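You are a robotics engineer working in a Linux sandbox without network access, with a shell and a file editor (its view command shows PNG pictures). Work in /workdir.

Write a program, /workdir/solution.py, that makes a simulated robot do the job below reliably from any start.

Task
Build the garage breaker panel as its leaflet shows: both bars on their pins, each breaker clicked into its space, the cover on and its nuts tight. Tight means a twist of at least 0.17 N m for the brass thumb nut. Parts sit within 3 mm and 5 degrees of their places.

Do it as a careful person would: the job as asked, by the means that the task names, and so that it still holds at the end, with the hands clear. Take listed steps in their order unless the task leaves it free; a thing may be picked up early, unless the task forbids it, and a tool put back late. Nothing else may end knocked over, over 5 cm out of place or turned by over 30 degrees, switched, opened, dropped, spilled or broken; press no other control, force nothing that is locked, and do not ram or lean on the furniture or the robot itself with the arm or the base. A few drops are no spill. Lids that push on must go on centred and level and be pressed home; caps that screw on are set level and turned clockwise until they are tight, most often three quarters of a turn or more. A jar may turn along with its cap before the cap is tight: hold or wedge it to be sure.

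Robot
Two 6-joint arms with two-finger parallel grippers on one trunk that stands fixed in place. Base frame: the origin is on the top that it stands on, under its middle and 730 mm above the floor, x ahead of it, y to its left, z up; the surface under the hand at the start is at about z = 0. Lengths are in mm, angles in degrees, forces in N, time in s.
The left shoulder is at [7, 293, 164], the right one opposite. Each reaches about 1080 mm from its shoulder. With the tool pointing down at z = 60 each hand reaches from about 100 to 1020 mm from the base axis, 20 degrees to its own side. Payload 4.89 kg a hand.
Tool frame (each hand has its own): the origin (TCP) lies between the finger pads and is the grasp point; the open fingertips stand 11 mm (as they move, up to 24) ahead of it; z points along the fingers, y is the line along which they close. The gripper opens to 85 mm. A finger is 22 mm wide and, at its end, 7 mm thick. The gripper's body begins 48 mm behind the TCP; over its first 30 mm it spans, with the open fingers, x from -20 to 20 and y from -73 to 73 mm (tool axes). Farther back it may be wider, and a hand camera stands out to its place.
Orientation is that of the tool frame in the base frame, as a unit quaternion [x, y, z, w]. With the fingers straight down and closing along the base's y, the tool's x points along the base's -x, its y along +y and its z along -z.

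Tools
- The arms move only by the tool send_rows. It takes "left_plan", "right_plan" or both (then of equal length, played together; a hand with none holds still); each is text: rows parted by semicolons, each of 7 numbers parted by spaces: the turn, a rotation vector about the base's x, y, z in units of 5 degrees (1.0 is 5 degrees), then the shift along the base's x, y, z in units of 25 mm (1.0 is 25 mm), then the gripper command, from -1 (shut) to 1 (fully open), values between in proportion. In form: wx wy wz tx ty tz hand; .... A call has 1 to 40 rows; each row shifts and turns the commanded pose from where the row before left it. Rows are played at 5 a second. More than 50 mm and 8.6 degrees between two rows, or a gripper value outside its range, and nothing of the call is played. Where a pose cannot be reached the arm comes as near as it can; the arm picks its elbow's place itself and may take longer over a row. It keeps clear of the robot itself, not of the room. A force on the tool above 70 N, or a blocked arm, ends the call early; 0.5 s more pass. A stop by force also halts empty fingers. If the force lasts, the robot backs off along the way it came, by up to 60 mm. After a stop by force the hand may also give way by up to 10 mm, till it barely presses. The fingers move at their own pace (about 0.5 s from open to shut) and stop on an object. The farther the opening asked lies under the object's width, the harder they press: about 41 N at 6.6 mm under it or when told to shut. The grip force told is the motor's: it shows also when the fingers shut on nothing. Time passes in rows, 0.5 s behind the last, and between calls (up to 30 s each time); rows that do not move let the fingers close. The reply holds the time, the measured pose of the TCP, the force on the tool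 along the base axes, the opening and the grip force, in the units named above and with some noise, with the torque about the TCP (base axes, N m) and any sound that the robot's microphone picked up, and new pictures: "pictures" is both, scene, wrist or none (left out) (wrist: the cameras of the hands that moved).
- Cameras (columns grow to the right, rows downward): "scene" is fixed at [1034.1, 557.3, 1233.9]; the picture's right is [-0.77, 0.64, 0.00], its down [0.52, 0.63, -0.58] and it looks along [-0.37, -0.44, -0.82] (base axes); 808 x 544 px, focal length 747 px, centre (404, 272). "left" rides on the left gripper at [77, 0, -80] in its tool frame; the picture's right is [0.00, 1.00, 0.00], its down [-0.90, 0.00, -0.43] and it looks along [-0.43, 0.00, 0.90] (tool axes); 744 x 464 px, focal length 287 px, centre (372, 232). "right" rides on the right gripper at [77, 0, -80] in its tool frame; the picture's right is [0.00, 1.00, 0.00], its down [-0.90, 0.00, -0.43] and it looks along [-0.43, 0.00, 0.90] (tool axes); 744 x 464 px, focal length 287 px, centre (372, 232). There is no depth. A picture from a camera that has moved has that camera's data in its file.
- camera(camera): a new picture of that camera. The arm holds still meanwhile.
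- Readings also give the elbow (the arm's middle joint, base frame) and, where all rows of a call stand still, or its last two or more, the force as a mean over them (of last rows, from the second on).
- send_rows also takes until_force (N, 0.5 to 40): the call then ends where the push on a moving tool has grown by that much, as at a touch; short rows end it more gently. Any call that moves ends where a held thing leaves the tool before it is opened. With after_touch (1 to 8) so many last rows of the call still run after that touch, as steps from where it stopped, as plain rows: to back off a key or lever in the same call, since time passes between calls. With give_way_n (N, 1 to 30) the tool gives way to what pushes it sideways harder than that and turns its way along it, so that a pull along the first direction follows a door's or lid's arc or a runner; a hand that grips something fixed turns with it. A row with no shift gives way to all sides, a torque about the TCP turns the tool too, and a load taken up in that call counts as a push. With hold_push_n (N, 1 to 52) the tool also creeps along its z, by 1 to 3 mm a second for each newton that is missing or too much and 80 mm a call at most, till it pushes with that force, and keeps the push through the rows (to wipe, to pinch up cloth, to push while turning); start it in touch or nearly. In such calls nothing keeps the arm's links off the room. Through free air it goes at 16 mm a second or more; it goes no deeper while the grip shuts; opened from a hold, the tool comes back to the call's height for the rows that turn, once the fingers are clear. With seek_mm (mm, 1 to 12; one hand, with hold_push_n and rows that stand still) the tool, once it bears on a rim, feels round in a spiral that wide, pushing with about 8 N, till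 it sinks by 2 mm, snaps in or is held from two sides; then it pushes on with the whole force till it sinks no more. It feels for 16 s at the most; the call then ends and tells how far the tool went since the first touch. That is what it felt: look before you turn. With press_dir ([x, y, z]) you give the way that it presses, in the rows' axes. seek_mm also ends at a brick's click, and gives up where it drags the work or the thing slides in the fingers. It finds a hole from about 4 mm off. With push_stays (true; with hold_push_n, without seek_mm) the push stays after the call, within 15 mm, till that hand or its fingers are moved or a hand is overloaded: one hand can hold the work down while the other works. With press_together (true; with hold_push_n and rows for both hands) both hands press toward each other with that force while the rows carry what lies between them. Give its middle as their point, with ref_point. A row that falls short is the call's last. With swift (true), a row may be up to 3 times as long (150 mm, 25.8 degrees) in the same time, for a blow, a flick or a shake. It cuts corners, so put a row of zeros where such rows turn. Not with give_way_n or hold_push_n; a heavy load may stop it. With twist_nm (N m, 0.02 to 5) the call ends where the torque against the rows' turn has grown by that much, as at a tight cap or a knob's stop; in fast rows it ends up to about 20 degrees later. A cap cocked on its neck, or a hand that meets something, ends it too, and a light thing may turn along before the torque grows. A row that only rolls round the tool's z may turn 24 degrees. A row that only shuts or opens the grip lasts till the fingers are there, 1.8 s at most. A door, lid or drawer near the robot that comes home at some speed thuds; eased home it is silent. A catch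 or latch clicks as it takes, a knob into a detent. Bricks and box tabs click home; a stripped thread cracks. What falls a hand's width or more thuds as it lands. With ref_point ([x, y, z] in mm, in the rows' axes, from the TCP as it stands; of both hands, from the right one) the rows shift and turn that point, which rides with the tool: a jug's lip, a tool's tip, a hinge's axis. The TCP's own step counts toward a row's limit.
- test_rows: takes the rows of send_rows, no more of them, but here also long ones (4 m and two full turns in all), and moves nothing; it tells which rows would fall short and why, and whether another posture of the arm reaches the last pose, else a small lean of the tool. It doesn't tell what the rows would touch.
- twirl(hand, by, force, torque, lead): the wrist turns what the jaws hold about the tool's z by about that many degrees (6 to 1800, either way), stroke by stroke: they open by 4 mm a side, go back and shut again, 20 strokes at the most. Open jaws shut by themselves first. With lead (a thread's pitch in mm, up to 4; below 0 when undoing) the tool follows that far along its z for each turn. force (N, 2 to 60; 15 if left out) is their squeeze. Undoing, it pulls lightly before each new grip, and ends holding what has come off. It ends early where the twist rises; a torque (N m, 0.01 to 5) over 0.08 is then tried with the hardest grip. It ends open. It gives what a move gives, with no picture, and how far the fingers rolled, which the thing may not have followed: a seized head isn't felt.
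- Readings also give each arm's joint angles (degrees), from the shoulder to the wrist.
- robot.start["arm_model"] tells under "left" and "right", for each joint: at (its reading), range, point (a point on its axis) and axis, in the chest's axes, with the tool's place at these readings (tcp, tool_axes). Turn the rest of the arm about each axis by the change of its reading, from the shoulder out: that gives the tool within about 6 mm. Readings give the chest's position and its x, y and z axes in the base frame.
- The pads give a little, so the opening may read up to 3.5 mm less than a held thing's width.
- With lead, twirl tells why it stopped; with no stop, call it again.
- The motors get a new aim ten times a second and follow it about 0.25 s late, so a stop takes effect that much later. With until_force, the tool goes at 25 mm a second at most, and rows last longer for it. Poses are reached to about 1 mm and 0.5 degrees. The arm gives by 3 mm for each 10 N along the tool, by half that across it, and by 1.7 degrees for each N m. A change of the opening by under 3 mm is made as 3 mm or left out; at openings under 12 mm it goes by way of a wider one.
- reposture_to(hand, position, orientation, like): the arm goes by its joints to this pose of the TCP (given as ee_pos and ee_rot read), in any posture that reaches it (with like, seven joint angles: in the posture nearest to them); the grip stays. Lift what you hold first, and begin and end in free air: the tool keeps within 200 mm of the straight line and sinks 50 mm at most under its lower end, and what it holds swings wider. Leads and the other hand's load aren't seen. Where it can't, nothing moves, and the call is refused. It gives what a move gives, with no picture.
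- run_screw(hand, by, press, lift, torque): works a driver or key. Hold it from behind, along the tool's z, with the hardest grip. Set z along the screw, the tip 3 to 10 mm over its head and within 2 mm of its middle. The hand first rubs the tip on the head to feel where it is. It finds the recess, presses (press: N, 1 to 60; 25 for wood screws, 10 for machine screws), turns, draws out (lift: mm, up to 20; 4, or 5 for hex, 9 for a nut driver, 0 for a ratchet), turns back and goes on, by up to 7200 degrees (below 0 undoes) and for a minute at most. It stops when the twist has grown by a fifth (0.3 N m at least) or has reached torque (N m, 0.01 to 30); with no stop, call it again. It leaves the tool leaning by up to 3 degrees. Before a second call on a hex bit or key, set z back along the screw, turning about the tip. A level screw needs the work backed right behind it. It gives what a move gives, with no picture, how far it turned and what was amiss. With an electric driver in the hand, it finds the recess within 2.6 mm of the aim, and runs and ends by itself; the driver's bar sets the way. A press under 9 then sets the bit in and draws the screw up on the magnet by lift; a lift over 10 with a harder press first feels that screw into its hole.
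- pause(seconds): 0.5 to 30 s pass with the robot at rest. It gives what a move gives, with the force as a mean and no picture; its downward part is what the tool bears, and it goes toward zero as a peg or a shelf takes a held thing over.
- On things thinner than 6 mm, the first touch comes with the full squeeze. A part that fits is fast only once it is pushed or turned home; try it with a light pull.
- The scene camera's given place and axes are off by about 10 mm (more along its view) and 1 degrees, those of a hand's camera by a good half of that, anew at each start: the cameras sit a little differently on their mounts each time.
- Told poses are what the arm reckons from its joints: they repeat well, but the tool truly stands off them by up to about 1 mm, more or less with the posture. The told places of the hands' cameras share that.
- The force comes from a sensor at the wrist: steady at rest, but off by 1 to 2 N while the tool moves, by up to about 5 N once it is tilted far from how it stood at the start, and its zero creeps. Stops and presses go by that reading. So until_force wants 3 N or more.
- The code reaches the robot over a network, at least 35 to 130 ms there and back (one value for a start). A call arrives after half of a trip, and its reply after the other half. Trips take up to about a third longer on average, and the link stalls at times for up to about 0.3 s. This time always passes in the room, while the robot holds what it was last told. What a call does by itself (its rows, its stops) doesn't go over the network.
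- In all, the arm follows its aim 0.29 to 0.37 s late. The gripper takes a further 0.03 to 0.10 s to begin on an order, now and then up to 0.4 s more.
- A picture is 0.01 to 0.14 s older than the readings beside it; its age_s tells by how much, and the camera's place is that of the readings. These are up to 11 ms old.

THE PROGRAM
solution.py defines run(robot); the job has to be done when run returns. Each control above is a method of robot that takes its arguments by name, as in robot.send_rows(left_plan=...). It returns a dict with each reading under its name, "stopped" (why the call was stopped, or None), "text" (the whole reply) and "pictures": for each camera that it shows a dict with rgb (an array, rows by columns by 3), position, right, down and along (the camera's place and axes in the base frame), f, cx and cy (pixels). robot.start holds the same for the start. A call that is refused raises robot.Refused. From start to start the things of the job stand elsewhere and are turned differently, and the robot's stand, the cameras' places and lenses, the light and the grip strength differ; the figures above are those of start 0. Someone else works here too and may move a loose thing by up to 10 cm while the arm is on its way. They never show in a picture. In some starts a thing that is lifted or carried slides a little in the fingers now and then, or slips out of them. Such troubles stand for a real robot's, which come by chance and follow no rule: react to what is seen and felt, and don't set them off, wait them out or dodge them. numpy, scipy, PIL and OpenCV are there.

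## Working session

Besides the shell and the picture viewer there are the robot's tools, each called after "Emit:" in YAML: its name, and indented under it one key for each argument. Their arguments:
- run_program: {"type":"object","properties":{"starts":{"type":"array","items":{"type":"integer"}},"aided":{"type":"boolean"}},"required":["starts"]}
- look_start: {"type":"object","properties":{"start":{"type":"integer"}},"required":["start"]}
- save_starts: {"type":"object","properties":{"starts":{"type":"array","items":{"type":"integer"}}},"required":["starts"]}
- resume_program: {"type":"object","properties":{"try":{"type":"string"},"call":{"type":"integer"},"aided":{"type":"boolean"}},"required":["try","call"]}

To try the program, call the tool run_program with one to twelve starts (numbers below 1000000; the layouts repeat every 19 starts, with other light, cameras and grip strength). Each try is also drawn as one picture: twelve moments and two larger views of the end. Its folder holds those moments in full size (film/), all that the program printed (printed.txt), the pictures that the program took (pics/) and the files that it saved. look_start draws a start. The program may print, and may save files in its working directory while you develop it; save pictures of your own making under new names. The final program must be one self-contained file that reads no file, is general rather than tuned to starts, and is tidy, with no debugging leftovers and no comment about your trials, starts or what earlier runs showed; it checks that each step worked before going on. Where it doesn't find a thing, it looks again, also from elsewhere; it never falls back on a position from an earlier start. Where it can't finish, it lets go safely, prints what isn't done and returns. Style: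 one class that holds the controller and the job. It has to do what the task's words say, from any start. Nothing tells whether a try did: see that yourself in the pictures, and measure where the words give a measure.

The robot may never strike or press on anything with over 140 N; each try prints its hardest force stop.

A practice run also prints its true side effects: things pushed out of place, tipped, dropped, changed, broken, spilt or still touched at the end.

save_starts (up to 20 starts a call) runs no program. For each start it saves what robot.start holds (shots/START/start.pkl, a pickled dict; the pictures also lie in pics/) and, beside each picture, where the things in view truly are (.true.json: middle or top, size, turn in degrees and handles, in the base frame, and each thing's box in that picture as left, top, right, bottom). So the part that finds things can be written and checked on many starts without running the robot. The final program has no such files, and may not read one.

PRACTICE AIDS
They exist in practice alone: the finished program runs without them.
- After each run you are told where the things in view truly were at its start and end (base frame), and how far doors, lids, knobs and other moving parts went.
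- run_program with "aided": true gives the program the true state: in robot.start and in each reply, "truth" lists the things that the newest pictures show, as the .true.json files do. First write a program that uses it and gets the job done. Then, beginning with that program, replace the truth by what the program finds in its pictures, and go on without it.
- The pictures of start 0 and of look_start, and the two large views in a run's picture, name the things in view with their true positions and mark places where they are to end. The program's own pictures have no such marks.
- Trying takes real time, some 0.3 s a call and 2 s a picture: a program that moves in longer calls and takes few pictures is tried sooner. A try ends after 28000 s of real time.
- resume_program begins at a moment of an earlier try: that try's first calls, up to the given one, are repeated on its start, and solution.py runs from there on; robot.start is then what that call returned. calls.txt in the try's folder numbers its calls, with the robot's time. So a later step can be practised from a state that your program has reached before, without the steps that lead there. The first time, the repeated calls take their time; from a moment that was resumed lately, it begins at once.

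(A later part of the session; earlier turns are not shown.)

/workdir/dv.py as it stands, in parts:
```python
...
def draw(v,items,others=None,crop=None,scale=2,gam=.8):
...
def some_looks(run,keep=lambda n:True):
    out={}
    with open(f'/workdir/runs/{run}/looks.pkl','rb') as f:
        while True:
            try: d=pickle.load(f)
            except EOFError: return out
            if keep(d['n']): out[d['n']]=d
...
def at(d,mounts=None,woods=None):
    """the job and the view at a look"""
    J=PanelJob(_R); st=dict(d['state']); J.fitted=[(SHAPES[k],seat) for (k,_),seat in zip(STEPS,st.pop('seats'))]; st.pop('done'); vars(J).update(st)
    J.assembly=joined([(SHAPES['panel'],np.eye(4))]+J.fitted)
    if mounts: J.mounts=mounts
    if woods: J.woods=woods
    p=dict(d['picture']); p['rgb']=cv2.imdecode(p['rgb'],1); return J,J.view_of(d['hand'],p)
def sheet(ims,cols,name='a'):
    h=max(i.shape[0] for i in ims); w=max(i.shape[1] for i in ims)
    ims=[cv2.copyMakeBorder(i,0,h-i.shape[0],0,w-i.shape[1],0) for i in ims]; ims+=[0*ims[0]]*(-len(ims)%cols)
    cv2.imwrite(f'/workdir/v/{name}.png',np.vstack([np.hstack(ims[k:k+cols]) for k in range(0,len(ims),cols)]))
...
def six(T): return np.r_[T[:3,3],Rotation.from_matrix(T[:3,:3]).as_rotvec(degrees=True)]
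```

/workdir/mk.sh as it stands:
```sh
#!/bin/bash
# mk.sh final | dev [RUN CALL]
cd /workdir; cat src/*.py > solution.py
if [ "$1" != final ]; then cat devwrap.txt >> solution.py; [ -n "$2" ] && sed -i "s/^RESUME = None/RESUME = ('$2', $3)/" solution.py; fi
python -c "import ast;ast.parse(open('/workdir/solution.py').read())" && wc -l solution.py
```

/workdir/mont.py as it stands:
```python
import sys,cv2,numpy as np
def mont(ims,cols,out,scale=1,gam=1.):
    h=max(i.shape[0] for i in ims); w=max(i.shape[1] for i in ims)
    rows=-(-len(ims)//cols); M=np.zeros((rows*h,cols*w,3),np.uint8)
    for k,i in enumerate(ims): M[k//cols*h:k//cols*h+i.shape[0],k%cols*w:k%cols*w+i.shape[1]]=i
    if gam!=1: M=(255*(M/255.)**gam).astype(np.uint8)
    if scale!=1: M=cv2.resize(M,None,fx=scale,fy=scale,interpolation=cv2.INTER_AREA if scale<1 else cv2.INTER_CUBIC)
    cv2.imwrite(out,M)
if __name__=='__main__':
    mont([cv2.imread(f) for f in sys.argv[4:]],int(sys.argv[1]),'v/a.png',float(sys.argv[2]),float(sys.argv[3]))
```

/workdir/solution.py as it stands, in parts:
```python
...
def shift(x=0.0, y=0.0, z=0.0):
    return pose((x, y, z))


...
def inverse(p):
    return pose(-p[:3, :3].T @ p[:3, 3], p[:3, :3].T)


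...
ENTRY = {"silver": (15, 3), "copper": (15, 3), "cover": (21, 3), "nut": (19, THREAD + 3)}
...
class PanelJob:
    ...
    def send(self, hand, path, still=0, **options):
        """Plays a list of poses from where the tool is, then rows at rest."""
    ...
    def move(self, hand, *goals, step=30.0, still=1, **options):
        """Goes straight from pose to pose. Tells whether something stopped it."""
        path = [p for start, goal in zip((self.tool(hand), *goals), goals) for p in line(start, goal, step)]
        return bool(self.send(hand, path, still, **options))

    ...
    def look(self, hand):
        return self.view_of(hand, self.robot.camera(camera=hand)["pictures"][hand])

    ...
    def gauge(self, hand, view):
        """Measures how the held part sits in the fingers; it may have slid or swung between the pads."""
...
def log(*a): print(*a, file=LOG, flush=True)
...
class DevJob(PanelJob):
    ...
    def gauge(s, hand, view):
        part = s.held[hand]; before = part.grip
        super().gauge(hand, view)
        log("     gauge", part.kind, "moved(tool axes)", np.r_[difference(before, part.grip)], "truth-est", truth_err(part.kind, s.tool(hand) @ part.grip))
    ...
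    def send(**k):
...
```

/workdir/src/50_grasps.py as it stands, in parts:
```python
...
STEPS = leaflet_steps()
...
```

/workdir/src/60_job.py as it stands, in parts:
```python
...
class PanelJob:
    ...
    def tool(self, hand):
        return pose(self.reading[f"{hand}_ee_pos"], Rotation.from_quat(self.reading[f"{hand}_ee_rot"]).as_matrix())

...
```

```bash
cd /workdir && awk '/PLAN call 502/,/SETBACK/' runs/019_start40/log.txt | cut -c1-210; awk '/PLAN call 537/,/SETBACK/' runs/019_start40/log.txt | cut -c1-210;  awk '/PLAN call 748/,/SETBACK/' runs/019_start40/log.txt | cut -c1-170 | head -50;  awk '/PLAN call 972/,/SETBACK/' runs/019_start40/log.txt | cut -c1-210; awk '/PLAN call 1006/,/SETBACK/' runs/019_start40/log.txt | cut -c1-210
```

```text
PLAN call 502 step 8 red red right HANDOVER cost 1.1 part [ 579.6 -397.8   21.5 -108.7  -31.9 -108.7] w 74 tilt 0
503 1097 carry_out>pick>park>travel  l 14  [449.4 409.5 380.4] F [ 0.   0.1 -1.9] M -0.02 -0.02 -0.01 w 54.4 
504 1100 carry_out>pick>travel  r 10  [ 597.2 -386.4  109.1] F [-1.   0.6  0.9] M -0.13 -0.09 0.01 w 85.3 
505 carry_out>pick>look CAM r
     rated review blue 0.72 moved [ 0.4  0.4 -0.1 -0.   0.  -0.2] truth-est [-0.  -1.4 -0.4]
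     rated review red 0.77 moved [ 0.5  0.2 -0.1 -0.   0.  -0.1] truth-est [ 0.1 -1.3 -0.4]
506 1104 carry_out>pick>take  r 11 7 [ 597.5 -386.5   28. ] F [-0.2  0.5  0.8] M -0.11 0.01 0.02 w 85.3 
507 1106 carry_out>pick>take>grip  r 2  [ 597.3 -386.5   28.3] F [-0.2  0.3  1.1] M -0.10 0.04 0.00 w 73.9 
508 1107 carry_out>lift  r 3 18 [ 597.3 -386.4   43.3] F [-0.6  0.3 -0.2] M -0.09 -0.04 -0.01 w 73.9 
509 1109 carry_out>lift  r 6  [ 597.6 -386.5  123.3] F [-0.8  0.4 -0.2] M -0.10 -0.06 -0.02 w 73.9 
510 1110 carry_out>hand_over>travel  r 17  [ 654.7 -283.3  124.4] F [-1.8  0.9  0.3] M -0.18 -0.21 -0.07 w 0.0 stopped in row 5 (right hand): the held thing left the tool; the commanded pose is now the measured
SETBACK the red part slipped out of the right hand
PLAN call 537 step 8 red red right HANDOVER cost 1.6 part [ 606.6 -343.1   21.5 -107.8  -33.1 -107.8] w 58 tilt 0
538 1169 carry_out>pick>travel  r 10  [ 634.2 -331.5  113.1] F [-1.1  0.2  0.8] M -0.08 -0.12 0.02 w 68.9 
539 carry_out>pick>look CAM r
     rated review blue 0.77 moved [ 0.1 -0.  -0.1  0.1  0.  -0.4] truth-est [ 0.3 -0.8 -0.4]
     rated review red 0.64 moved [ 0.4 -0.2 -0.  -0.   0.  -0.1] truth-est [-0.4 -1.1 -0.4]
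540 1173 carry_out>pick>take  r 10 7 [ 634.2 -331.5   34.6] F [-0.9  0.6  1.6] M -0.15 -0.09 0.00 w 68.9 
541 1175 carry_out>pick>take>grip  r 2  [ 634.3 -331.4   33.8] F [-0.3  0.3  0.8] M -0.13 0.02 0.01 w 58.0 
542 1176 carry_out>lift  r 3 18 [ 633.8 -331.5   48.6] F [-0.7  0.4 -0.6] M -0.11 -0.07 -0.04 w 58.0 
543 1177 carry_out>lift  r 6  [ 634.1 -331.9  113.6] F [-0.8  0.2  0.5] M -0.07 -0.06 -0.03 w 0.0 stopped in row 5 (right hand): the held thing left the tool; the commanded pose is now the measured one
SETBACK the red part slipped out of the right hand
PLAN call 748 step 13 nut nut right  cost 1.4 part [758.6   9.2  12.   -0.    0.   -1.8] w 24.5 tilt 0
749 1622 carry_out>pick>travel  r 9  [758.4  10.1 119.8] F [-1.4  0.7  0.9] M -0.14 -0.18 -0.02 w 35.7 
750 carry_out>pick>look CAM r
     rated review nut 0.50 moved [ 0.3  0.9  0.  -0.   0.   0.1] truth-est [ 0.8 -1.2 -0. ]
     rated review nut 0.32 moved [ 0.3  1.   0.  -0.   0.  -0.5] truth-est [ 0.1 -1.2 -0. ]
751 1626 carry_out>pick>take  r 10 7 [759.5   9.5  39.5] F [-1.   1.3  1. ] M -0.22 -0.11 0.01 w 35.3 
752 1628 carry_out>pick>take>grip  r 2  [759.5   9.5  39.5] F [-1.1  0.7  1. ] M -0.13 -0.12 0.01 w 24.4 
753 1629 carry_out>lift  r 3 18 [759.6   9.7  55.2] F [-1.2  1.   0.1] M -0.18 -0.13 -0.01 w 24.4 
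754 1630 carry_out>lift  r 5  [759.3   9.6 134.3] F [-1.2  1.4  0.3] M -0.22 -0.14 -0.02 w 24.4 
755 1634 carry_out>lower>travel  r 14  [ 479.4 -116.2  134.7] F [-1.   1.6  1. ] M -0.23 -0.10 -0.02 w 24.4 
756 carry_out>lower>look CAM r
     rated gauge nut 0.39 moved [ 0.   0.1  0.   0.1 -0.2  0. ] truth-est [-0.2 -0.8 -0.2]
     rated gauge nut 0.39 moved [ 0.4  0.3  5.6  0.3 -0.4  0. ] truth-est [-0.5 -0.9  0.2]
     rated gauge nut 0.10 moved [ 1.8  1.1 -1.5  0.3 -0.4  0. ] truth-est [-2.  -1.7 13.3]
     rated gauge nut 0.07 moved [ 2.2  1.7 -3.6  0.5 -0.8  0. ] truth-est [2.6 1.1 3.4]
     rated gauge nut 0.19 moved [-2.3 -1.5 -3.5  0.1 -0.1  0. ] truth-est [-3.  -2.4  3.3]
     rated gauge nut 0.25 moved [ 3.   2.2  0.7  3.1 -4.7  0. ] truth-est [ 1.5  0.2 -1.7]
     rated gauge nut 0.27 moved [-1.1 -0.8 -4.6 -2.4  3.6 -0. ] truth-est [-3.7 -2.8  3.7]
     gauge nut moved(tool axes) [-0.1  0.1 -0.   0.  -0.2 -0. ] truth-est [-0.2 -0.8 -0.2]
     fit sight 74 0.39 moved [ 0.2  1.4 -0.  -0.  -0.  -0.2]
     fit sight 1 0.72 moved [-0.6 -1.1 -0.   0.   0.  -0. ]
757 1636 carry_out>lower>feel_in  r 4 9 [ 478.1 -114.2  112.4] F [-1.2  1.1  1.1] M -0.19 -0.17 0.00 w 24.4 
758 1638 carry_out>lower>feel_in  r 14 6 [ 478.3 -115.4  108.1] F [-1.2  1.5  1.7] M -0.25 -0.13 -0.01 w 24.4 stopped in row 6 (right hand): the force on the tool changed
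759 1639 carry_out>lower>feel_in  r 2  [ 478.4 -115.5  112.9] F [-1.2  1.4  0.7] M -0.24 -0.15 0.00 w 24.4 
760 1641 carry_out>lower>feel_in  r 14 6 [ 479.4 -114.6  108.1] F [-1.4  1.4  1.8] M -0.24 -0.15 0.00 w 24.4 stopped in row 7 (right hand): the force on the tool changed 
761 1642 carry_out>lower>feel_in  r 2  [ 479.6 -114.8  112.8] F [-1.2  1.6  0.3] M -0.26 -0.13 -0.03 w 24.4 
762 1644 carry_out>lower>feel_in  r 14 6 [ 478.9 -113.7  108. ] F [-1.3  1.6  1.5] M -0.31 -0.12 0.00 w 24.4 stopped in row 6 (right hand): the force on the tool changed 
763 1645 carry_out>lower>feel_in  r 2  [ 479.2 -113.6  113.2] F [-1.2  1.3  0. ] M -0.21 -0.15 -0.03 w 24.4 
764 1646 carry_out>lower>feel_in  r 14 6 [ 477.2 -114.2  109. ] F [-0.4  1.3  1. ] M -0.25 -0.15 0.00 w 24.4 stopped in row 5 (right hand): the force on the tool changed 
765 1647 carry_out>lower>feel_in  r 2  [ 477.2 -114.3  112.7] F [-1.2  1.1  0.1] M -0.21 -0.13 -0.02 w 24.4 
766 1649 carry_out>lower>feel_in  r 14 6 [ 478.  -114.2  108. ] F [-0.6  1.1  2. ] M -0.20 -0.12 -0.01 w 24.4 stopped in row 7 (right hand): the force on the tool changed
767 1650 carry_out>lower>feel_in  r 2  [ 476.8 -114.7  112.8] F [-1.3  0.7  0. ] M -0.12 -0.14 -0.01 w 24.4 
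768 1652 carry_out>lower>feel_in  r 14 6 [ 478.4 -115.5  107.8] F [-1.3  1.3  1.6] M -0.24 -0.14 0.01 w 24.4 stopped in row 6 (right hand): the force on the tool changed 
769 1653 carry_out>lower>feel_in  r 2  [ 478.4 -115.5  113. ] F [-1.2  1.1  0.3] M -0.18 -0.12 -0.05 w 24.4 
770 1655 carry_out>lower>feel_in  r 14 6 [ 479.3 -116.   107.9] F [-1.1  1.8  1.5] M -0.27 -0.13 0.01 w 24.4 stopped in row 6 (right hand): the force on the tool changed 
771 1656 carry_out>lower>feel_in  r 2  [ 479.4 -115.9  113. ] F [-1.1  1.4  0.4] M -0.22 -0.12 -0.01 w 24.4 
772 1658 carry_out>lower>feel_in  r 5  [ 479.  -116.1  133.9] F [-1.1  1.1  0.7] M -0.18 -0.13 -0.02 w 24.4 
773 carry_out>lower>look CAM r
     rated gauge nut 0.38 moved [ 0.3  0.6 -0.5  0.3 -0.5 -0. ] truth-est [ 0.1 -1.4  0.1]
     rated gauge nut 0.38 moved [ 1.   0.9  4.7  0.6 -1.  -0. ] truth-est [-0.5 -1.8  0.9]
     rated gauge nut 0.08 moved [ 1.5  1.2 -1.3 -0.1  0.1  0. ] truth-est [-1.1 -2.1 12.9]
     rated gauge nut 0.06 moved [ 1.1  0.9 -2.2 -0.1  0.1  0. ] truth-est [4.2 1.4 1.7]
     rated gauge nut 0.20 moved [-2.  -1.2 -3.8 -0.1  0.1  0. ] truth-est [-2.7 -3.   3.4]
     rated gauge nut 0.23 moved [ 3.   2.4  0.3  2.7 -4.1 -0. ] truth-est [ 1.9 -0.3 -1.5]
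     rated gauge nut 0.30 moved [-0.4 -0.2 -5.5 -2.1  3.2  0. ] truth-est [-3.8 -3.6  4.4]
     gauge nut moved(tool axes) [-0.6  0.3  0.5  0.  -0.6  0. ] truth-est [ 0.1 -1.4  0.1]
     fit sight 74 0.39 moved [ 0.2  1.7 -0.  -0.  -0.  -0.3]
     fit sight 1 0.67 moved [ 0.2 -0.6 -0.   0.   0.   0. ]
774 1660 carry_out>lower>feel_in  r 4 9 [ 478.9 -114.6  113.6] F [-1.1  1.2  0.5] M -0.21 -0.13 0.01 w 24.4 
775 1661 carry_out>lower>feel_in  r 14 6 [ 479.  -114.6  107.9] F [-1.1  1.   1.2] M -0.18 -0.10 -0.01 w 24.4 stopped in row 7 (right hand): the force on the tool changed
PLAN call 972 step 14 nut nut right  cost 1.4 part [ 616.  -213.6   12.    -0.     0.    -1.9] w 24.5 tilt 0
973 2076 carry_out>pick>travel  r 12  [ 616.4 -213.8  119.7] F [-0.8  1.6  1.4] M -0.25 -0.08 0.00 w 35.7 
974 carry_out>pick>look CAM r
     rated review nut 0.34 moved [ 0.3 -0.4  0.  -0.   0.   0. ] truth-est [-0.2 -1.  -0. ]
975 2081 carry_out>pick>take  r 10 7 [ 616.4 -213.8   39.9] F [-1.   1.5  1.1] M -0.24 -0.11 -0.01 w 35.7 
976 2082 carry_out>pick>take>grip  r 2  [ 616.4 -213.8   39.9] F [-0.9  1.7  1.1] M -0.28 -0.09 -0.02 w 23.1 
977 2083 carry_out>lift  r 3 18 [ 616.2 -213.9   54.7] F [-1.   1.8  0.4] M -0.31 -0.11 -0.01 w 23.1 
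978 2085 carry_out>lift  r 6  [ 616.  -213.9  134.8] F [-1.1  2.2  0.9] M -0.34 -0.15 0.00 w 23.1 
979 2086 carry_out>lower>travel  r 21  [ 610.4 -162.9  171.2] F [-1.   1.3  1.2] M -0.21 -0.14 0.01 w 0.0 stopped in row 4 (right hand): the held thing left the tool; the commanded pose is now the measured one 
SETBACK the nut part slipped out of the right hand
PLAN call 1006 step 14 nut nut right  cost 1.6 part [ 616.4 -204.    12.     0.     0.    -3.9] w 24.5 tilt 0
1007 2145 carry_out>pick>travel  r 12  [ 616.3 -204.1  119.7] F [-1.4  1.1  1.3] M -0.21 -0.16 0.01 w 35.3 
1008 carry_out>pick>look CAM r
     rated review nut 0.31 moved [ 0.1  0.1  0.  -0.  -0.  -2. ] truth-est [ 0.5 -1.2 -0. ]
1009 2149 carry_out>pick>take  r 10 7 [ 616.3 -204.1   39.8] F [-0.8  1.8  1.6] M -0.29 -0.08 0.02 w 35.3 
1010 2151 carry_out>pick>take>grip  r 2  [ 616.3 -204.2   39.8] F [-0.8  1.7  1.4] M -0.29 -0.11 0.02 w 23.9 
1011 2152 carry_out>lift  r 3 18 [ 616.5 -204.1   54.5] F [-1.2  1.3  1.4] M -0.22 -0.13 0.00 w 0.0 stopped in row 3 (right hand): the held thing left the tool; the commanded pose is now the measured one
SETBACK the nut part slipped out of the right hand
```

```bash
cd /workdir && cat > /tmp/t.py <<'E'
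from dv import *
L=some_looks('019_start40',lambda n:n in (750,756,773))
ims=[]
for k in sorted(L):
    J,v=at(L[k]); print(k,[t for t in L[k]['truth'] if 'nut' in t['name'] or 'brass' in t['name'] or 'cover' in t['name'] or 'panel' in t['name']])
    c=J.tool('right')[:3,3]+(0,0,-40) if k>750 else (758,9,20)
    ims.append(draw(v,[],crop=(c,250),scale=4))
    if k>750:
        p=J.held['right']; print(six(J.tool('right')@p.grip), [six(J.panel@s) for _,s in STEPS[13:]])
sheet(ims,3)
E
python - < /tmp/t.py; awk '/PLAN call 748/,/SETBACK/' runs/019_start40/log.txt | cut -c1-130 | grep "14 6" | tail -14;  awk '/PLAN call 840/,/PLAN call 869/' runs/019_start40/log.txt | cut -c1-150
```

```text
750 [{'name': 'garage breaker panel', 'centre': [539.0, 21.0, 47.0], 'size': [300.0, 170.0, 70.0], 'yaw': 93.0, 'tilt': 0, 'foot_top_z': [12.0, 82.0]}, {'name': 'panel cover', 'centre': [539.0, 20.0, 75.0], 'size': [300.0, 170.0, 20.0], 'yaw': 93.0, 'tilt': 0, 'foot_top_z': [65.0, 85.0]}, {'name': 'brass thumb nut', 'centre': [760.0, 93.0, 19.0], 'size': [25.0, 25.0, 14.0], 'yaw': -101.0, 'tilt': 0, 'foot_top_z': [12.0, 26.0]}, {'name': 'brass thumb nut', 'centre': [759.0, 9.0, 19.0], 'size': [25.0, 25.0, 14.0], 'yaw': -8.0, 'tilt': 0, 'foot_top_z': [12.0, 26.0]}]
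756 [{'name': 'garage breaker panel', 'centre': [539.0, 21.0, 47.0], 'size': [300.0, 170.0, 70.0], 'yaw': 93.0, 'tilt': 0, 'foot_top_z': [12.0, 82.0]}, {'name': 'panel cover', 'centre': [539.0, 20.0, 75.0], 'size': [300.0, 170.0, 20.0], 'yaw': 93.0, 'tilt': 0, 'foot_top_z': [65.0, 85.0]}, {'name': 'brass thumb nut', 'centre': [760.0, 93.0, 19.0], 'size': [25.0, 25.0, 14.0], 'yaw': -101.0, 'tilt': 0, 'foot_top_z': [12.0, 26.0]}, {'name': 'brass thumb nut', 'centre': [479.0, -117.0, 114.0], 'size': [25.0, 25.0, 14.0], 'yaw': -1.0, 'tilt': 0, 'foot_top_z': [107.0, 121.0]}]
[ 479.24 -116.37  107.2    -0.11   -0.03    3.46] [array([ 478.98, -115.48,   66.3 ,   -0.  ,    0.  ,   93.49]), array([462.77, 150.03,  66.3 ,  -0.  ,   0.  ,  93.49]), array([ 614.73, -107.19,   66.3 ,   -0.  ,    0.  ,   93.49]), array([598.52, 158.32,  66.3 ,  -0.  ,   0.  ,  93.49])]
773 [{'name': 'garage breaker panel', 'centre': [539.0, 21.0, 47.0], 'size': [300.0, 170.0, 70.0], 'yaw': 93.0, 'tilt': 0, 'foot_top_z': [12.0, 82.0]}, {'name': 'panel cover', 'centre': [539.0, 20.0, 75.0], 'size': [300.0, 170.0, 20.0], 'yaw': 93.0, 'tilt': 0, 'foot_top_z': [65.0, 85.0]}, {'name': 'brass thumb nut', 'centre': [760.0, 93.0, 19.0], 'size': [25.0, 25.0, 14.0], 'yaw': -101.0, 'tilt': 0, 'foot_top_z': [12.0, 26.0]}, {'name': 'brass thumb nut', 'centre': [479.0, -117.0, 113.0], 'size': [25.0, 25.0, 14.0], 'yaw': -1.0, 'tilt': 0, 'foot_top_z': [106.0, 120.0]}]
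[ 478.63 -116.08  106.41    0.12    0.26    3.35] [array([ 478.98, -115.48,   66.3 ,   -0.  ,    0.  ,   93.49]), array([462.77, 150.03,  66.3 ,  -0.  ,   0.  ,  93.49]), array([ 614.73, -107.19,   66.3 ,   -0.  ,    0.  ,   93.49]), array([598.52, 158.32,  66.3 ,  -0.  ,   0.  ,  93.49])]
758 1638 carry_out>lower>feel_in  r 14 6 [ 478.3 -115.4  108.1] F [-1.2  1.5  1.7] M -0.25 -0.13 -0.01 w 24.4 stopped in row 6 (ri
760 1641 carry_out>lower>feel_in  r 14 6 [ 479.4 -114.6  108.1] F [-1.4  1.4  1.8] M -0.24 -0.15 0.00 w 24.4 stopped in row 7 (rig
762 1644 carry_out>lower>feel_in  r 14 6 [ 478.9 -113.7  108. ] F [-1.3  1.6  1.5] M -0.31 -0.12 0.00 w 24.4 stopped in row 6 (rig
764 1646 carry_out>lower>feel_in  r 14 6 [ 477.2 -114.2  109. ] F [-0.4  1.3  1. ] M -0.25 -0.15 0.00 w 24.4 stopped in row 5 (rig
766 1649 carry_out>lower>feel_in  r 14 6 [ 478.  -114.2  108. ] F [-0.6  1.1  2. ] M -0.20 -0.12 -0.01 w 24.4 stopped in row 7 (ri
768 1652 carry_out>lower>feel_in  r 14 6 [ 478.4 -115.5  107.8] F [-1.3  1.3  1.6] M -0.24 -0.14 0.01 w 24.4 stopped in row 6 (rig
770 1655 carry_out>lower>feel_in  r 14 6 [ 479.3 -116.   107.9] F [-1.1  1.8  1.5] M -0.27 -0.13 0.01 w 24.4 stopped in row 6 (rig
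775 1661 carry_out>lower>feel_in  r 14 6 [ 479.  -114.6  107.9] F [-1.1  1.   1.2] M -0.18 -0.10 -0.01 w 24.4 stopped in row 7 (ri
777 1664 carry_out>lower>feel_in  r 14 6 [ 480.6 -114.4  108.1] F [-0.9  1.2  1.6] M -0.23 -0.05 0.02 w 24.4 stopped in row 7 (rig
779 1667 carry_out>lower>feel_in  r 14 6 [ 479.9 -113.8  108.2] F [-1.5  1.2  1.5] M -0.20 -0.20 0.02 w 24.4 stopped in row 7 (rig
781 1670 carry_out>lower>feel_in  r 14 6 [ 478.7 -113.8  108. ] F [-0.6  1.2  1.8] M -0.21 -0.06 0.00 w 24.4 stopped in row 7 (rig
783 1673 carry_out>lower>feel_in  r 14 6 [ 477.2 -113.6  109.1] F [-0.4  1.3  1.4] M -0.20 -0.03 0.00 w 24.4 stopped in row 6 (rig
787 1679 carry_out>lower>feel_in  r 14 6 [ 480.2 -115.3  107.8] F [-1.1  1.7  1.7] M -0.26 -0.09 0.00 w 24.4 stopped in row 7 (rig
789 1682 carry_out>lower>feel_in  r 14 6 [ 481.6 -115.   109.1] F [-1.1  1.9  1.8] M -0.26 -0.12 0.02 w 24.4 stopped in row 6 (rig
PLAN call 840 step 13 nut nut right  cost 1.1 part [ 612.  -213.6   12.     0.    -0.     6. ] w 24.5 tilt 0
841 1775 carry_out>pick>travel  r 11  [ 611.7 -213.3  120. ] F [-1.3  1.5  1.3] M -0.25 -0.14 -0.01 w 35.7 
842 carry_out>pick>look CAM r
     rated review nut 0.33 moved [ 0.4 -0.1  0.   0.   0.   0.8] truth-est [-0.3 -1.3 -0. ]
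843 1779 carry_out>pick>take  r 11 7 [ 612.8 -214.    39.4] F [-0.7  1.5  1.4] M -0.25 -0.07 -0.01 w 35.7 
844 1780 carry_out>pick>take>grip  r 2  [ 612.8 -214.    39.5] F [-0.9  0.9  1.7] M -0.17 -0.08 -0.01 w 24.4 
845 1782 carry_out>lift  r 3 18 [ 612.5 -214.1   54.9] F [-0.4  1.6  0.6] M -0.25 -0.03 -0.02 w 24.4 
846 1783 carry_out>lift  r 5  [ 612.8 -214.3  134. ] F [-1.2  1.2  0.6] M -0.22 -0.13 -0.01 w 24.4 
847 1786 carry_out>lower>travel  r 11  [ 479.4 -114.9  134.4] F [-0.7  0.8  0.3] M -0.14 -0.08 0.01 w 24.4 
848 carry_out>lower>look CAM r
     rated gauge nut 0.38 moved [-0.3 -0.1  0.3 -0.1  0.2  0. ] truth-est [ 0.3 -0.8 -0.2]
     rated gauge nut 0.38 moved [ 0.2  0.1  5.7  0.1 -0.2 -0. ] truth-est [-0.1 -1.1  0.4]
     rated gauge nut 0.10 moved [ 0.4  0.2  0.6 -0.2  0.3  0. ] truth-est [-0.4 -1.3 11.5]
     rated gauge nut 0.09 moved [ 1.6  1.2 -3.   0.1 -0.2 -0. ] truth-est [3.4 1.2 3.1]
     rated gauge nut 0.15 moved [-1.6 -1.1 -4.2 -0.3  0.5  0. ] truth-est [-3.4 -3.2  4.3]
     rated gauge nut 0.23 moved [ 2.   1.6  2.   3.1 -4.7 -0. ] truth-est [ 2.7  0.6 -2.8]
     rated gauge nut 0.25 moved [-0.8 -0.7 -4.7 -1.9  2.8  0. ] truth-est [-3.6 -3.2  4.2]
     gauge nut moved(tool axes) [ 0.3  0.  -0.3  0.   0.2  0. ] truth-est [ 0.3 -0.8 -0.2]
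     fit sight 74 0.40 moved [-0.1  1.1 -0.  -0.  -0.  -0.2]
     fit sight 1 0.69 moved [-0.6 -1.  -0.   0.  -0.   0. ]
849 1788 carry_out>lower>feel_in  r 4 9 [ 478.9 -114.5  112.7] F [-1.3  1.8  1.5] M -0.29 -0.15 0.00 w 24.4 
850 1790 carry_out>lower>feel_in  r 14 6 [ 478.4 -114.6  107.9] F [-1.1  1.3  1.5] M -0.23 -0.14 0.00 w 24.4 stopped in row 7 (right hand): the force 
851 1791 carry_out>lower>feel_in  r 2  [ 477.8 -114.9  112.3] F [-0.5  1.1  0.3] M -0.20 -0.05 -0.02 w 24.4 
852 1793 carry_out>lower>feel_in  r 14 6 [ 479.7 -113.5  107.9] F [-1.1  1.3  2. ] M -0.24 -0.10 -0.01 w 24.4 stopped in row 6 (right hand): the force
853 1794 carry_out>lower>feel_in  r 2  [ 479.6 -113.5  112.1] F [-0.8  1.1  1. ] M -0.21 -0.09 -0.02 w 24.4 
854 1796 carry_out>lower>feel_in  r 14 6 [ 478.5 -113.7  107.6] F [-1.5  1.4  2.1] M -0.26 -0.15 0.00 w 24.4 stopped in row 7 (right hand): the force 
855 1797 carry_out>lower>feel_in  r 2  [ 478.3 -113.7  112.4] F [-1.   1.5  0.8] M -0.27 -0.09 0.01 w 24.4 
856 1799 carry_out>lower>feel_in  r 14 6 [ 477.  -114.1  108.7] F [-0.5  1.4  1.7] M -0.20 -0.06 -0.01 w 24.4 stopped in row 6 (right hand): the force
857 1800 carry_out>lower>feel_in  r 2  [ 476.8 -114.3  112.7] F [-0.7  1.7  0.7] M -0.29 -0.06 -0.02 w 24.4 
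858 1802 carry_out>lower>feel_in  r 14 6 [ 478.2 -115.2  107.8] F [-0.4  1.7  2.2] M -0.27 -0.09 0.02 w 24.4 stopped in row 6 (right hand): the force 
859 1803 carry_out>lower>feel_in  r 2  [ 476.7 -115.7  112.4] F [-0.9  1.3  0.7] M -0.21 -0.09 -0.02 w 24.4 
860 1804 carry_out>lower>feel_in  r 14 6 [ 479.3 -115.4  107.9] F [-0.9  1.8  1.8] M -0.30 -0.07 0.00 w 24.4 stopped in row 7 (right hand): the force 
861 1806 carry_out>lower>feel_in  r 2  [ 479.2 -115.7  112.3] F [-0.7  1.5  0.9] M -0.24 -0.07 -0.01 w 24.4 
862 1807 carry_out>lower>feel_in  r 14 6 [ 479.4 -114.8  107.9] F [-0.9  1.1  1.7] M -0.22 -0.08 0.00 w 24.4 stopped in row 7 (right hand): the force 
863 1808 carry_out>lower>feel_in  r 2  [ 479.4 -115.2  112.4] F [-0.8  1.5  0.7] M -0.27 -0.08 -0.05 w 24.4 
864 1810 carry_out>lower>feel_in  r 5  [ 479.5 -115.1  133.8] F [-0.8  1.9  0.5] M -0.29 -0.06 0.01 w 24.4 
865 carry_out>lower>look CAM r
     rated gauge nut 0.38 moved [-0.1  0.   0.1  0.  -0.1 -0. ] truth-est [ 0.3 -0.7 -0.7]
     rated gauge nut 0.38 moved [ 0.2  0.2  5.6  0.2 -0.3 -0. ] truth-est [-0.  -0.9 -0.2]
     rated gauge nut 0.06 moved [ 1.5  0.9 -0.5  0.6 -0.9 -0. ] truth-est [-1.2 -1.5 11.9]
     rated gauge nut 0.06 moved [ 1.6  1.1 -2.7  0.4 -0.6 -0. ] truth-est [3.6 1.5 2.1]
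     rated gauge nut 0.30 moved [-3.4 -2.3 -2.   1.  -1.5 -0. ] truth-est [-1.3 -1.5  1.4]
     rated gauge nut 0.21 moved [ 2.4  1.7  1.1  2.7 -4.2 -0. ] truth-est [ 2.3  0.6 -2.6]
     rated gauge nut 0.27 moved [-0.6 -0.6 -5.  -2.   3.1  0. ] truth-est [-3.7 -3.   3.9]
     gauge nut moved(tool axes) [ 0.1  0.1 -0.1  0.  -0.1  0. ] truth-est [ 0.3 -0.7 -0.7]
     fit sight 74 0.39 moved [ 0.   1.2 -0.  -0.  -0.  -0.3]
     fit sight 1 0.71 moved [-0.5 -1.1 -0.   0.  -0.   0. ]
866 1812 carry_out>lower>feel_in  r 4 9 [ 478.7 -114.6  112.5] F [-1.2  1.1  0.7] M -0.18 -0.12 0.00 w 24.4 
867 1814 carry_out>lower>feel_in  r 14 6 [ 478.9 -115.   102. ] F [-1.7  1.6  1. ] M -0.26 -0.17 0.00 w 24.4 stopped in row 9 (right hand): the force 
868 1816 carry_out>release>grip  r 2  [ 478.9 -115.   102. ] F [-1.5  1.3  0.8] M -0.24 -0.19 0.00 w 34.4 
869 1817 back_off  r 5  [ 478.1 -114.9  182.5] F [-0.8  1.1  1.1] M -0.17 -0.07 -0.03 w 34.4 
PLAN call 869 step 14 nut nut right ASIDE [ 642.1 -212.    12.     0.     0.     0. ] cost 2.9 part [759.1  93.3  12.   -0.   -0.  -15.2] w 24.5 tilt 
```

```bash
cd /workdir && cat > /tmp/t.py <<'E'
import glob,re,collections
S=collections.defaultdict(list)
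for f in sorted(glob.glob('runs/01[3-9]_start*/log.txt')):
    kind=None;n=0
    for l in open(f):
        if l.startswith('PLAN'):
            if kind and n: S[kind].append(n)
            kind=l.split()[5]; n=0
            kind='breaker' if kind in('white','green','blue','red','yellow') else kind
        elif re.search(r'(feel_in|lower)  [lr] (9|1\d) (6|12) ',l): n+=1
    if kind and n: S[kind].append(n)
for k,v in S.items(): print(k,sorted(collections.Counter(v).items()))
E
python - < /tmp/t.py; grep -l "seek" runs/*/calls.txt | head; grep -c "" runs/019_start40/calls.txt
```

```text
silver [(1, 27), (2, 1)]
copper [(1, 24), (2, 2), (4, 1)]
breaker [(1, 246), (2, 2), (9, 1)]
cover [(1, 22), (2, 1), (4, 1)]
nut [(1, 84), (2, 7), (3, 2), (5, 1), (8, 1), (20, 1)]
1144
```

View /workdir/v/a.png

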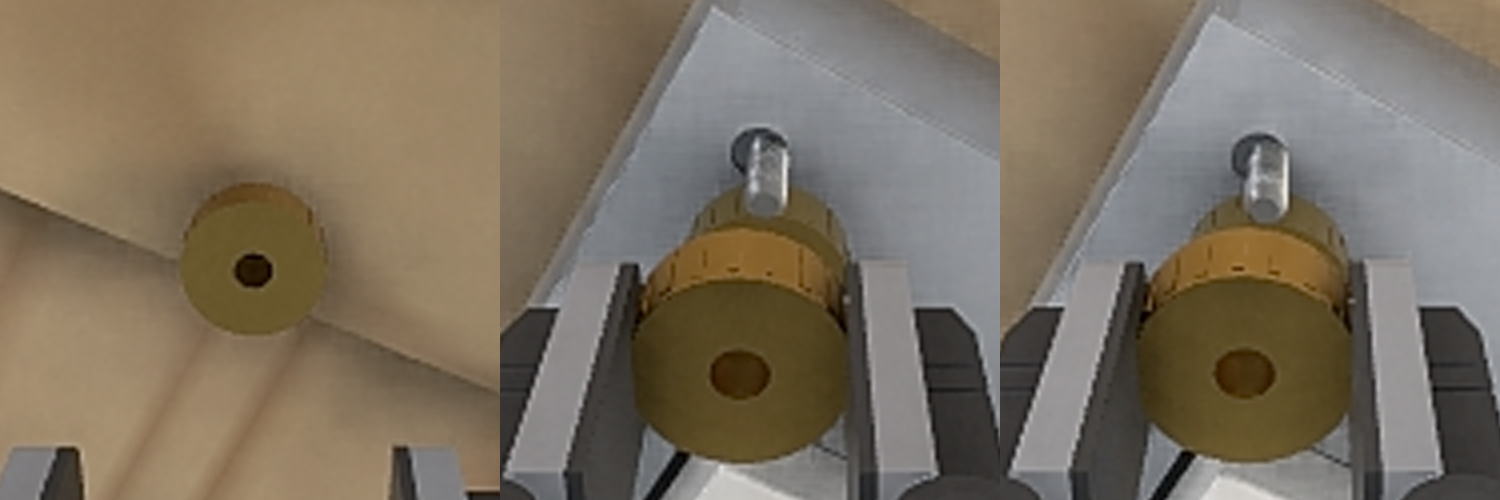

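```bash
cd /workdir && ./mk.sh dev 019_start40 748 && cat >> solution.py <<'E'
def feel_in(s, hand, place, hover, nudges):
    part = s.held[hand]
    entry, slack = ENTRY.get(part.kind, (14, 4))
    def tool_at(x, y, z): return place @ shift(x, y, z) @ inverse(part.grip)
    for x, y in [(0,0),(1.5,0),(0,-1.5),(-2,1),(1,2.5),(0,0),(-1,-1),(3,0)]:
        s.move(hand, tool_at(x, y, entry), step=10.0, until_force=9)
        s.move(hand, tool_at(x, y, -4), step=2.0, until_force=6)
        h0 = (inverse(place) @ s.tool(hand) @ part.grip)[:3, 3]
        t = s.reading["clock"]
        s.send(hand, [], still=3, hold_push_n=8, seek_mm=4)
        h = (inverse(place) @ s.tool(hand) @ part.grip)[:3, 3]
        print((x, y), h0, h, "%.0fs" % (s.reading["clock"] - t), s.reading["text"].split("\n")[0][:260])
        s.move(hand, shift(z=entry - h[2]) @ s.tool(hand), step=5.0)
    s.move(hand, shift(z=20) @ s.tool(hand), step=5.0)
    s.gauge(hand, s.look(hand))
    sys.exit()
DevJob.feel_in = feel_in
E
```

```text
2034 solution.py
```

Emit:
resume_program:
  try: "019_start40"
  call: 748
  aided: true

```text
start 40: the program ran to its end; ended at 1713 s after 42 calls; force stops 0; side effects: panel nut is still touched; picture: runs/020_start40/film.png
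truly, at the start (base frame, mm): garage breaker panel middle [538.0, 21.0, 47.0], turned 93.0 degrees; neutral bar middle [482.0, -288.0, 26.0], turned 93.0 degrees; ground bar middle [532.0, -285.0, 26.0], turned 93.0 degrees; panel cover middle [580.0, 329.0, 34.0], turned -177.0 degrees; white double breaker middle [685.0, -24.0, 31.0], turned -113.0 degrees; blue breaker middle [679.0, -395.0, 21.0], turned -88.0 degrees; red breaker middle [714.0, -105.0, 45.0], turned 93.0 degrees; blue breaker middle [650.0, -306.0, 21.0], turned 125.0 degrees; yellow breaker middle [433.0, -323.0, 17.0], turned -177.0 degrees; green double breaker middle [800.0, -176.0, 27.0], turned 1.0 degrees; red breaker middle [607.0, -381.0, 21.0], turned -93.0 degrees; blue breaker middle [503.0, -183.0, 21.0], turned -91.0 degrees; red breaker middle [738.0, -326.0, 21.0], turned 176.0 degrees; blue breaker middle [690.0, -152.0, 21.0], turned -115.0 degrees; brass thumb nut middle [759.0, 93.0, 19.0], turned -101.0 degrees; brass thumb nut middle [756.0, 5.0, 19.0], turned -4.0 degrees
truly, at the end (base frame, mm): garage breaker panel middle [538.0, 21.0, 47.0], turned 93.0 degrees; panel cover middle [539.0, 20.0, 75.0], turned 93.0 degrees; white double breaker middle [544.0, -76.0, 55.0], turned 93.0 degrees; blue breaker middle [534.0, 89.0, 55.0], turned 94.0 degrees; red breaker middle [541.0, -27.0, 55.0], turned 93.0 degrees; blue breaker middle [542.0, -47.0, 55.0], turned 93.0 degrees; yellow breaker middle [539.0, 12.0, 55.0], turned 94.0 degrees; green double breaker middle [537.0, 41.0, 55.0], turned 93.0 degrees; red breaker middle [533.0, 108.0, 55.0], turned 94.0 degrees; blue breaker middle [540.0, -8.0, 55.0], turned 94.0 degrees; red breaker middle [536.0,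 70.0, 55.0], turned 93.0 degrees; blue breaker middle [532.0, 128.0, 55.0], turned 93.0 degrees; brass thumb nut middle [760.0, 93.0, 19.0], turned -101.0 degrees; brass thumb nut middle [478.0, -116.0, 112.0], turned 10.0 degrees; brass thumb nut middle [503.0, -101.0, 74.0], turned 50.0 degrees; brass thumb nut middle [767.0, 204.0, 9.0], turned -64.0 degrees
(0, 0) [ 0.1  0.1 14.3] [0.8 0.1 6.1] 8s clock: 1643.7
(1.5, 0) [0.8 0.  6.3] [ 1.3 -0.   6.1] 6s clock: 1654.3
(0, -1.5) [-0.1 -1.5 15.3] [1.3 0.3 6.1] 4s clock: 1662.2
(-2, 1) [-2.3  1.  15.3] [0.8 0.4 6.2] 5s clock: 1671.3
(1, 2.5) [ 1.   2.6 15.2] [0.5 0.7 6.2] 4s clock: 1679.1
(0, 0) [0.3 0.5 6.3] [0.4 0.5 6.1] 6s clock: 1689.5
(-1, -1) [-0.9 -1.1 15. ] [0.  0.4 6.3] 6s clock: 1699.6
(3, 0) [ 3.3  0.2 15.3] [-0.1  0.7  6.3] 6s clock: 1709.4
```

```bash
cd /workdir && grep -E "^PLAN" runs/016_start22/log.txt | cut -c1-80 | sed -n '1p;5,6p;13,15p'; grep -E "^2[0-9] |^3[0-9] |^4[0-9] " runs/020_start40/calls.txt | head -0; tail -c 600 runs/020_start40/calls.txt; grep -h -B3 -A22 -E "feel_in  [lr] (9|1[0-9]) 12 " runs/01[3-9]_start*/log.txt | head -0
python - <<'E'
import glob,re
for f in sorted(glob.glob('runs/01[3-9]_start*/log.txt')):
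    n=0;buf=[]
    for l in open(f):
        if l.startswith('PLAN'):
            if n>5 and 'nut' not in buf[0]: print(f); print(''.join(b[:170].rstrip()+'\n' for b in buf if not b.startswith('     rated gauge'))[:6000])
            n=0;buf=[]
        buf.append(l)
        if re.search(r'(feel_in|lower)  [lr] (9|1\d) (6|12) ',l): n+=1
E
./mk.sh dev 016_start22 30 >/dev/null; ls runs/016_start22 | head -40
```

```text
PLAN call 30 step 0 silver silver right ASIDE [ 269.6 -183.     0.     0.     0.
PLAN call 88 step 3 blue blue right HANDOVER cost 1.1 part [ 538.7 -222.3   21.5
PLAN call 110 step 4 red red right HANDOVER cost 1.0 part [ 569.2 -361.7   21.5 
PLAN call 262 step 11 blue blue right HANDOVER cost 1.7 part [ 756.2 -197.8   11
PLAN call 285 step 12 cover cover left  cost 0.8 part [546.3 329.2  23.6   0.   
PLAN call 298 step 13 nut nut right  cost 0.8 part [ 633.9 -181.4   12.    -0.  
rows
765 1656.8 s send_rows
766 1658.4 s send_rows
767 1662.2 s send_rows
768 1663.7 s send_rows
769 1664.7 s send_rows
770 1666.3 s send_rows
771 1671.3 s send_rows
772 1672.8 s send_rows
773 1673.8 s send_rows
774 1675.4 s send_rows
775 1679.1 s send_rows
776 1680.5 s send_rows
777 1681.6 s send_rows
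778 1683.8 s send_rows
779 1689.5 s send_rows
780 1690.9 s send_rows
781 1692.0 s send_rows
782 1693.5 s send_rows
783 1699.6 s send_rows
784 1701.0 s send_rows
785 1702.1 s send_rows
786 1703.7 s send_rows
787 1709.4 s send_rows
788 1710.8 s send_rows
789 1712.5 s send_rows
790 1712.5 s camera
runs/016_start32/log.txt
PLAN call 139 step 5 blue blue right  cost 1.2 part [ 641.5 -312.7   12.     0.    -0.    89.7] w 44 tilt 0
140 319 carry_out>pick>park>travel  l 14  [449.7 409.9 380.1] F [-0.8 -0.4  0.9] M 0.06 -0.09 -0.01 w 54.0
141 323 carry_out>pick>travel  r 14  [ 640.6 -310.3  156.3] F [-0.8 -0.9  0.2] M 0.11 -0.10 0.03 w 55.3
142 carry_out>pick>look CAM r
     rated review green 0.42 moved [-0.4  0.5 -0.1  0.  -0.  -0.3] truth-est [ 0.8 -1.1 -0.2]
     rated review red 0.57 moved [-0.1 -0.6 -0.1  0.1  0.   0.1] truth-est [ 0.8 -0.2 -0.4]
     rated review yellow 0.47 moved [ 0.2 -0.4 -0.   0.   0.  -0.1] truth-est [ 1.5 -0.8 -0.1]
     rated review blue 0.68 moved [ 0.4  0.3 -0.1 -0.2  0.   0.1] truth-est [ 1.1 -0.7  0.1]
143 327 carry_out>pick>take  r 11 7 [ 642.5 -310.3   76.2] F [-0.1 -0.5  0.8] M 0.06 -0.01 0.03 w 55.3
144 329 carry_out>pick>take>grip  r 2  [ 642.4 -310.3   76.5] F [ 0.3 -0.5  2.2] M 0.02 -0.03 0.03 w 44.1
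145 330 carry_out>lift  r 3 18 [ 642.5 -309.4   91. ] F [-0.3 -0.8 -1.1] M 0.12 -0.04 0.00 w 44.1
146 332 carry_out>lift  r 6  [ 642.1 -310.7  171.4] F [-0.4 -0.2 -1.2] M 0.03 -0.03 -0.02 w 44.1
147 336 carry_out>lower>travel  r 18  [474.3 -17.9 171.8] F [-0.6 -0.9 -0.9] M 0.12 -0.08 0.00 w 44.1
148 carry_out>lower>look CAM r
     gauge blue moved(tool axes) [-0.3 -0.7  0.4 -0.1 -1.4  0. ] truth-est [ 1.5 -0.6  0.1]
     fit sight 47 0.48 moved [ 0.3  1.1 -0.1 -0.   0.   0. ]
149 340 carry_out>lower>feel_in  r 9 9 [474.9 -17.1 101.3] F [-0.3 -0.7 -0.2] M 0.09 -0.03 0.02 w 44.1
150 343 carry_out>lower>feel_in  r 12 12 [475.1 -16.9  91.2] F [-0.8 -0.8  2. ] M 0.03 -0.07 0.02 w 44.1 stopped in row 11 (right hand): the force on the tool changed by
151 344 carry_out>lower>feel_in  r 2  [474.9 -17.1 100.9] F [-0.4 -0.5 -0.8] M 0.06 -0.05 -0.02 w 44.1
152 346 carry_out>lower>feel_in  r 12 12 [475.5 -17.   91.4] F [-0.6 -1.   1.4] M -0.03 -0.07 0.03 w 44.1 stopped in row 11 (right hand): the force on the tool changed by
153 347 carry_out>lower>feel_in  r 2  [474.9 -16.9 101. ] F [-0.5 -0.2 -1. ] M 0.01 -0.06 0.00 w 44.1
154 350 carry_out>lower>feel_in  r 12 12 [474.3 -16.8  91.2] F [ 0.2 -0.9  1.8] M 0.04 -0.05 0.01 w 44.1 stopped in row 10 (right hand): the force on the tool changed by
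155 351 carry_out>lower>feel_in  r 2  [473.5 -16.4 100.5] F [-0.2 -0.7 -0.7] M 0.09 -0.02 -0.02 w 44.1
156 354 carry_out>lower>feel_in  r 12 12 [474.9 -17.1  91.2] F [1.1 2.1 0.9] M -0.03 -0.08 -0.04 w 44.1 stopped in row 11 (right hand): the force on the tool changed by a
157 355 carry_out>lower>feel_in  r 2  [474.4 -17.4 100.4] F [-0.5  4.7 -1.6] M 0.15 -0.01 -0.12 w 44.1
158 358 carry_out>lower>feel_in  r 12 12 [475.4 -17.5  91.4] F [-0.9  5.1  1.1] M -0.02 -0.07 -0.10 w 44.1 stopped in row 11 (right hand): the force on the tool changed b
159 359 carry_out>lower>feel_in  r 2  [475.1 -17.8 100. ] F [ 0.5 10.1 -3.2] M 0.33 -0.09 -0.24 w 44.1
160 361 carry_out>lower>feel_in  r 11 12 [475.6 -17.6  91.2] F [-0.8  5.2  1.4] M 0.10 -0.03 -0.14 w 44.1 stopped in row 10 (right hand): the force on the tool changed by
161 362 carry_out>lower>feel_in  r 2  [475.3 -17.6 100.1] F [-0.2  9.7 -3.3] M 0.39 -0.16 -0.24 w 44.1
162 364 carry_out>lower>feel_in  r 12 12 [475.6 -17.7  94.7] F [-1.7  4.1 -2.1] M 0.07 0.03 -0.05 w 44.1 stopped in row 8 (right hand): the force on the tool changed by a
163 366 carry_out>lower>feel_in  r 2  [476.6 -17.7 100.9] F [ 0.2  8.5 -3.4] M 0.22 -0.07 -0.21 w 44.1
164 368 carry_out>lower>feel_in  r 10  [476.9 -20.1 173. ] F [-0.4 -0.8 -1.2] M 0.12 -0.06 -0.01 w 44.1
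165 carry_out>lower>look CAM r
     gauge blue moved(tool axes) [-0.1 -0.6  1.7 -0.  -1.3  0. ] truth-est [ 1.3 -1.5 -1.4]
     fit sight 47 0.48 moved [ 0.1  0.6 -0.2 -0.   0.   0. ]
166 372 carry_out>lower>feel_in  r 9 9 [475.4 -17.9 102.9] F [-0.3 -0.8 -0.4] M 0.10 -0.04 0.02 w 44.1
167 374 carry_out>lower>feel_in  r 12 12 [474.8 -18.4  97.5] F [ 0.5  2.2 -1.6] M 0.19 -0.04 -0.06 w 44.1 stopped in row 8 (right hand): the force on the tool changed by
168 375 carry_out>lower>feel_in  r 2  [475.3 -18.6 102.7] F [ 0.7  4.3 -2.3] M 0.22 -0.10 -0.10 w 44.1
169 378 carry_out>lower>feel_in  r 12 12 [475.9 -18.2  91.3] F [-0.2  0.7  1.3] M 0.00 -0.03 0.01 w 44.1 stopped in row 12 (right hand): the force on the tool changed by
170 381 carry_out>click  r 15 40 [475.  -17.9  89.6] F [-0.3 -0.1  1.4] M 0.05 -0.10 -0.01 w 44.1 stopped in row 11 (right hand): the force on the tool changed by as much
171 382 carry_out>release>grip  r 2  [475.9 -18.4  89.6] F [-0.4 -0.6  0.3] M 0.08 -0.06 0.00 w 54.0
172 384 confirm>back_off  r 5  [476.3 -21.9 169.2] F [ 0.  -0.7  0. ] M 0.10 -0.01 -0.01 w 54.0
173 confirm>look CAM r
     fit sight 47 0.54 moved [ 0.5  0.6 -0.1 -0.   0.   0.1]
     rated confirm blue 0.43 moved [ 0.   0.6  1.1 -0.  -0.  -0.3] truth-est [ 0.6 -1.4 -1. ]

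calls.txt
film
film.png
log.txt
looks.pkl
pics
printed.txt
solution.py
state_110.pkl
state_133.pkl
state_156.pkl
state_179.pkl
state_194.pkl
state_216.pkl
state_239.pkl
state_262.pkl
state_285.pkl
state_298.pkl
state_30.pkl
state_318.pkl
state_338.pkl
state_357.pkl
state_48.pkl
state_61.pkl
state_74.pkl
state_88.pkl
```

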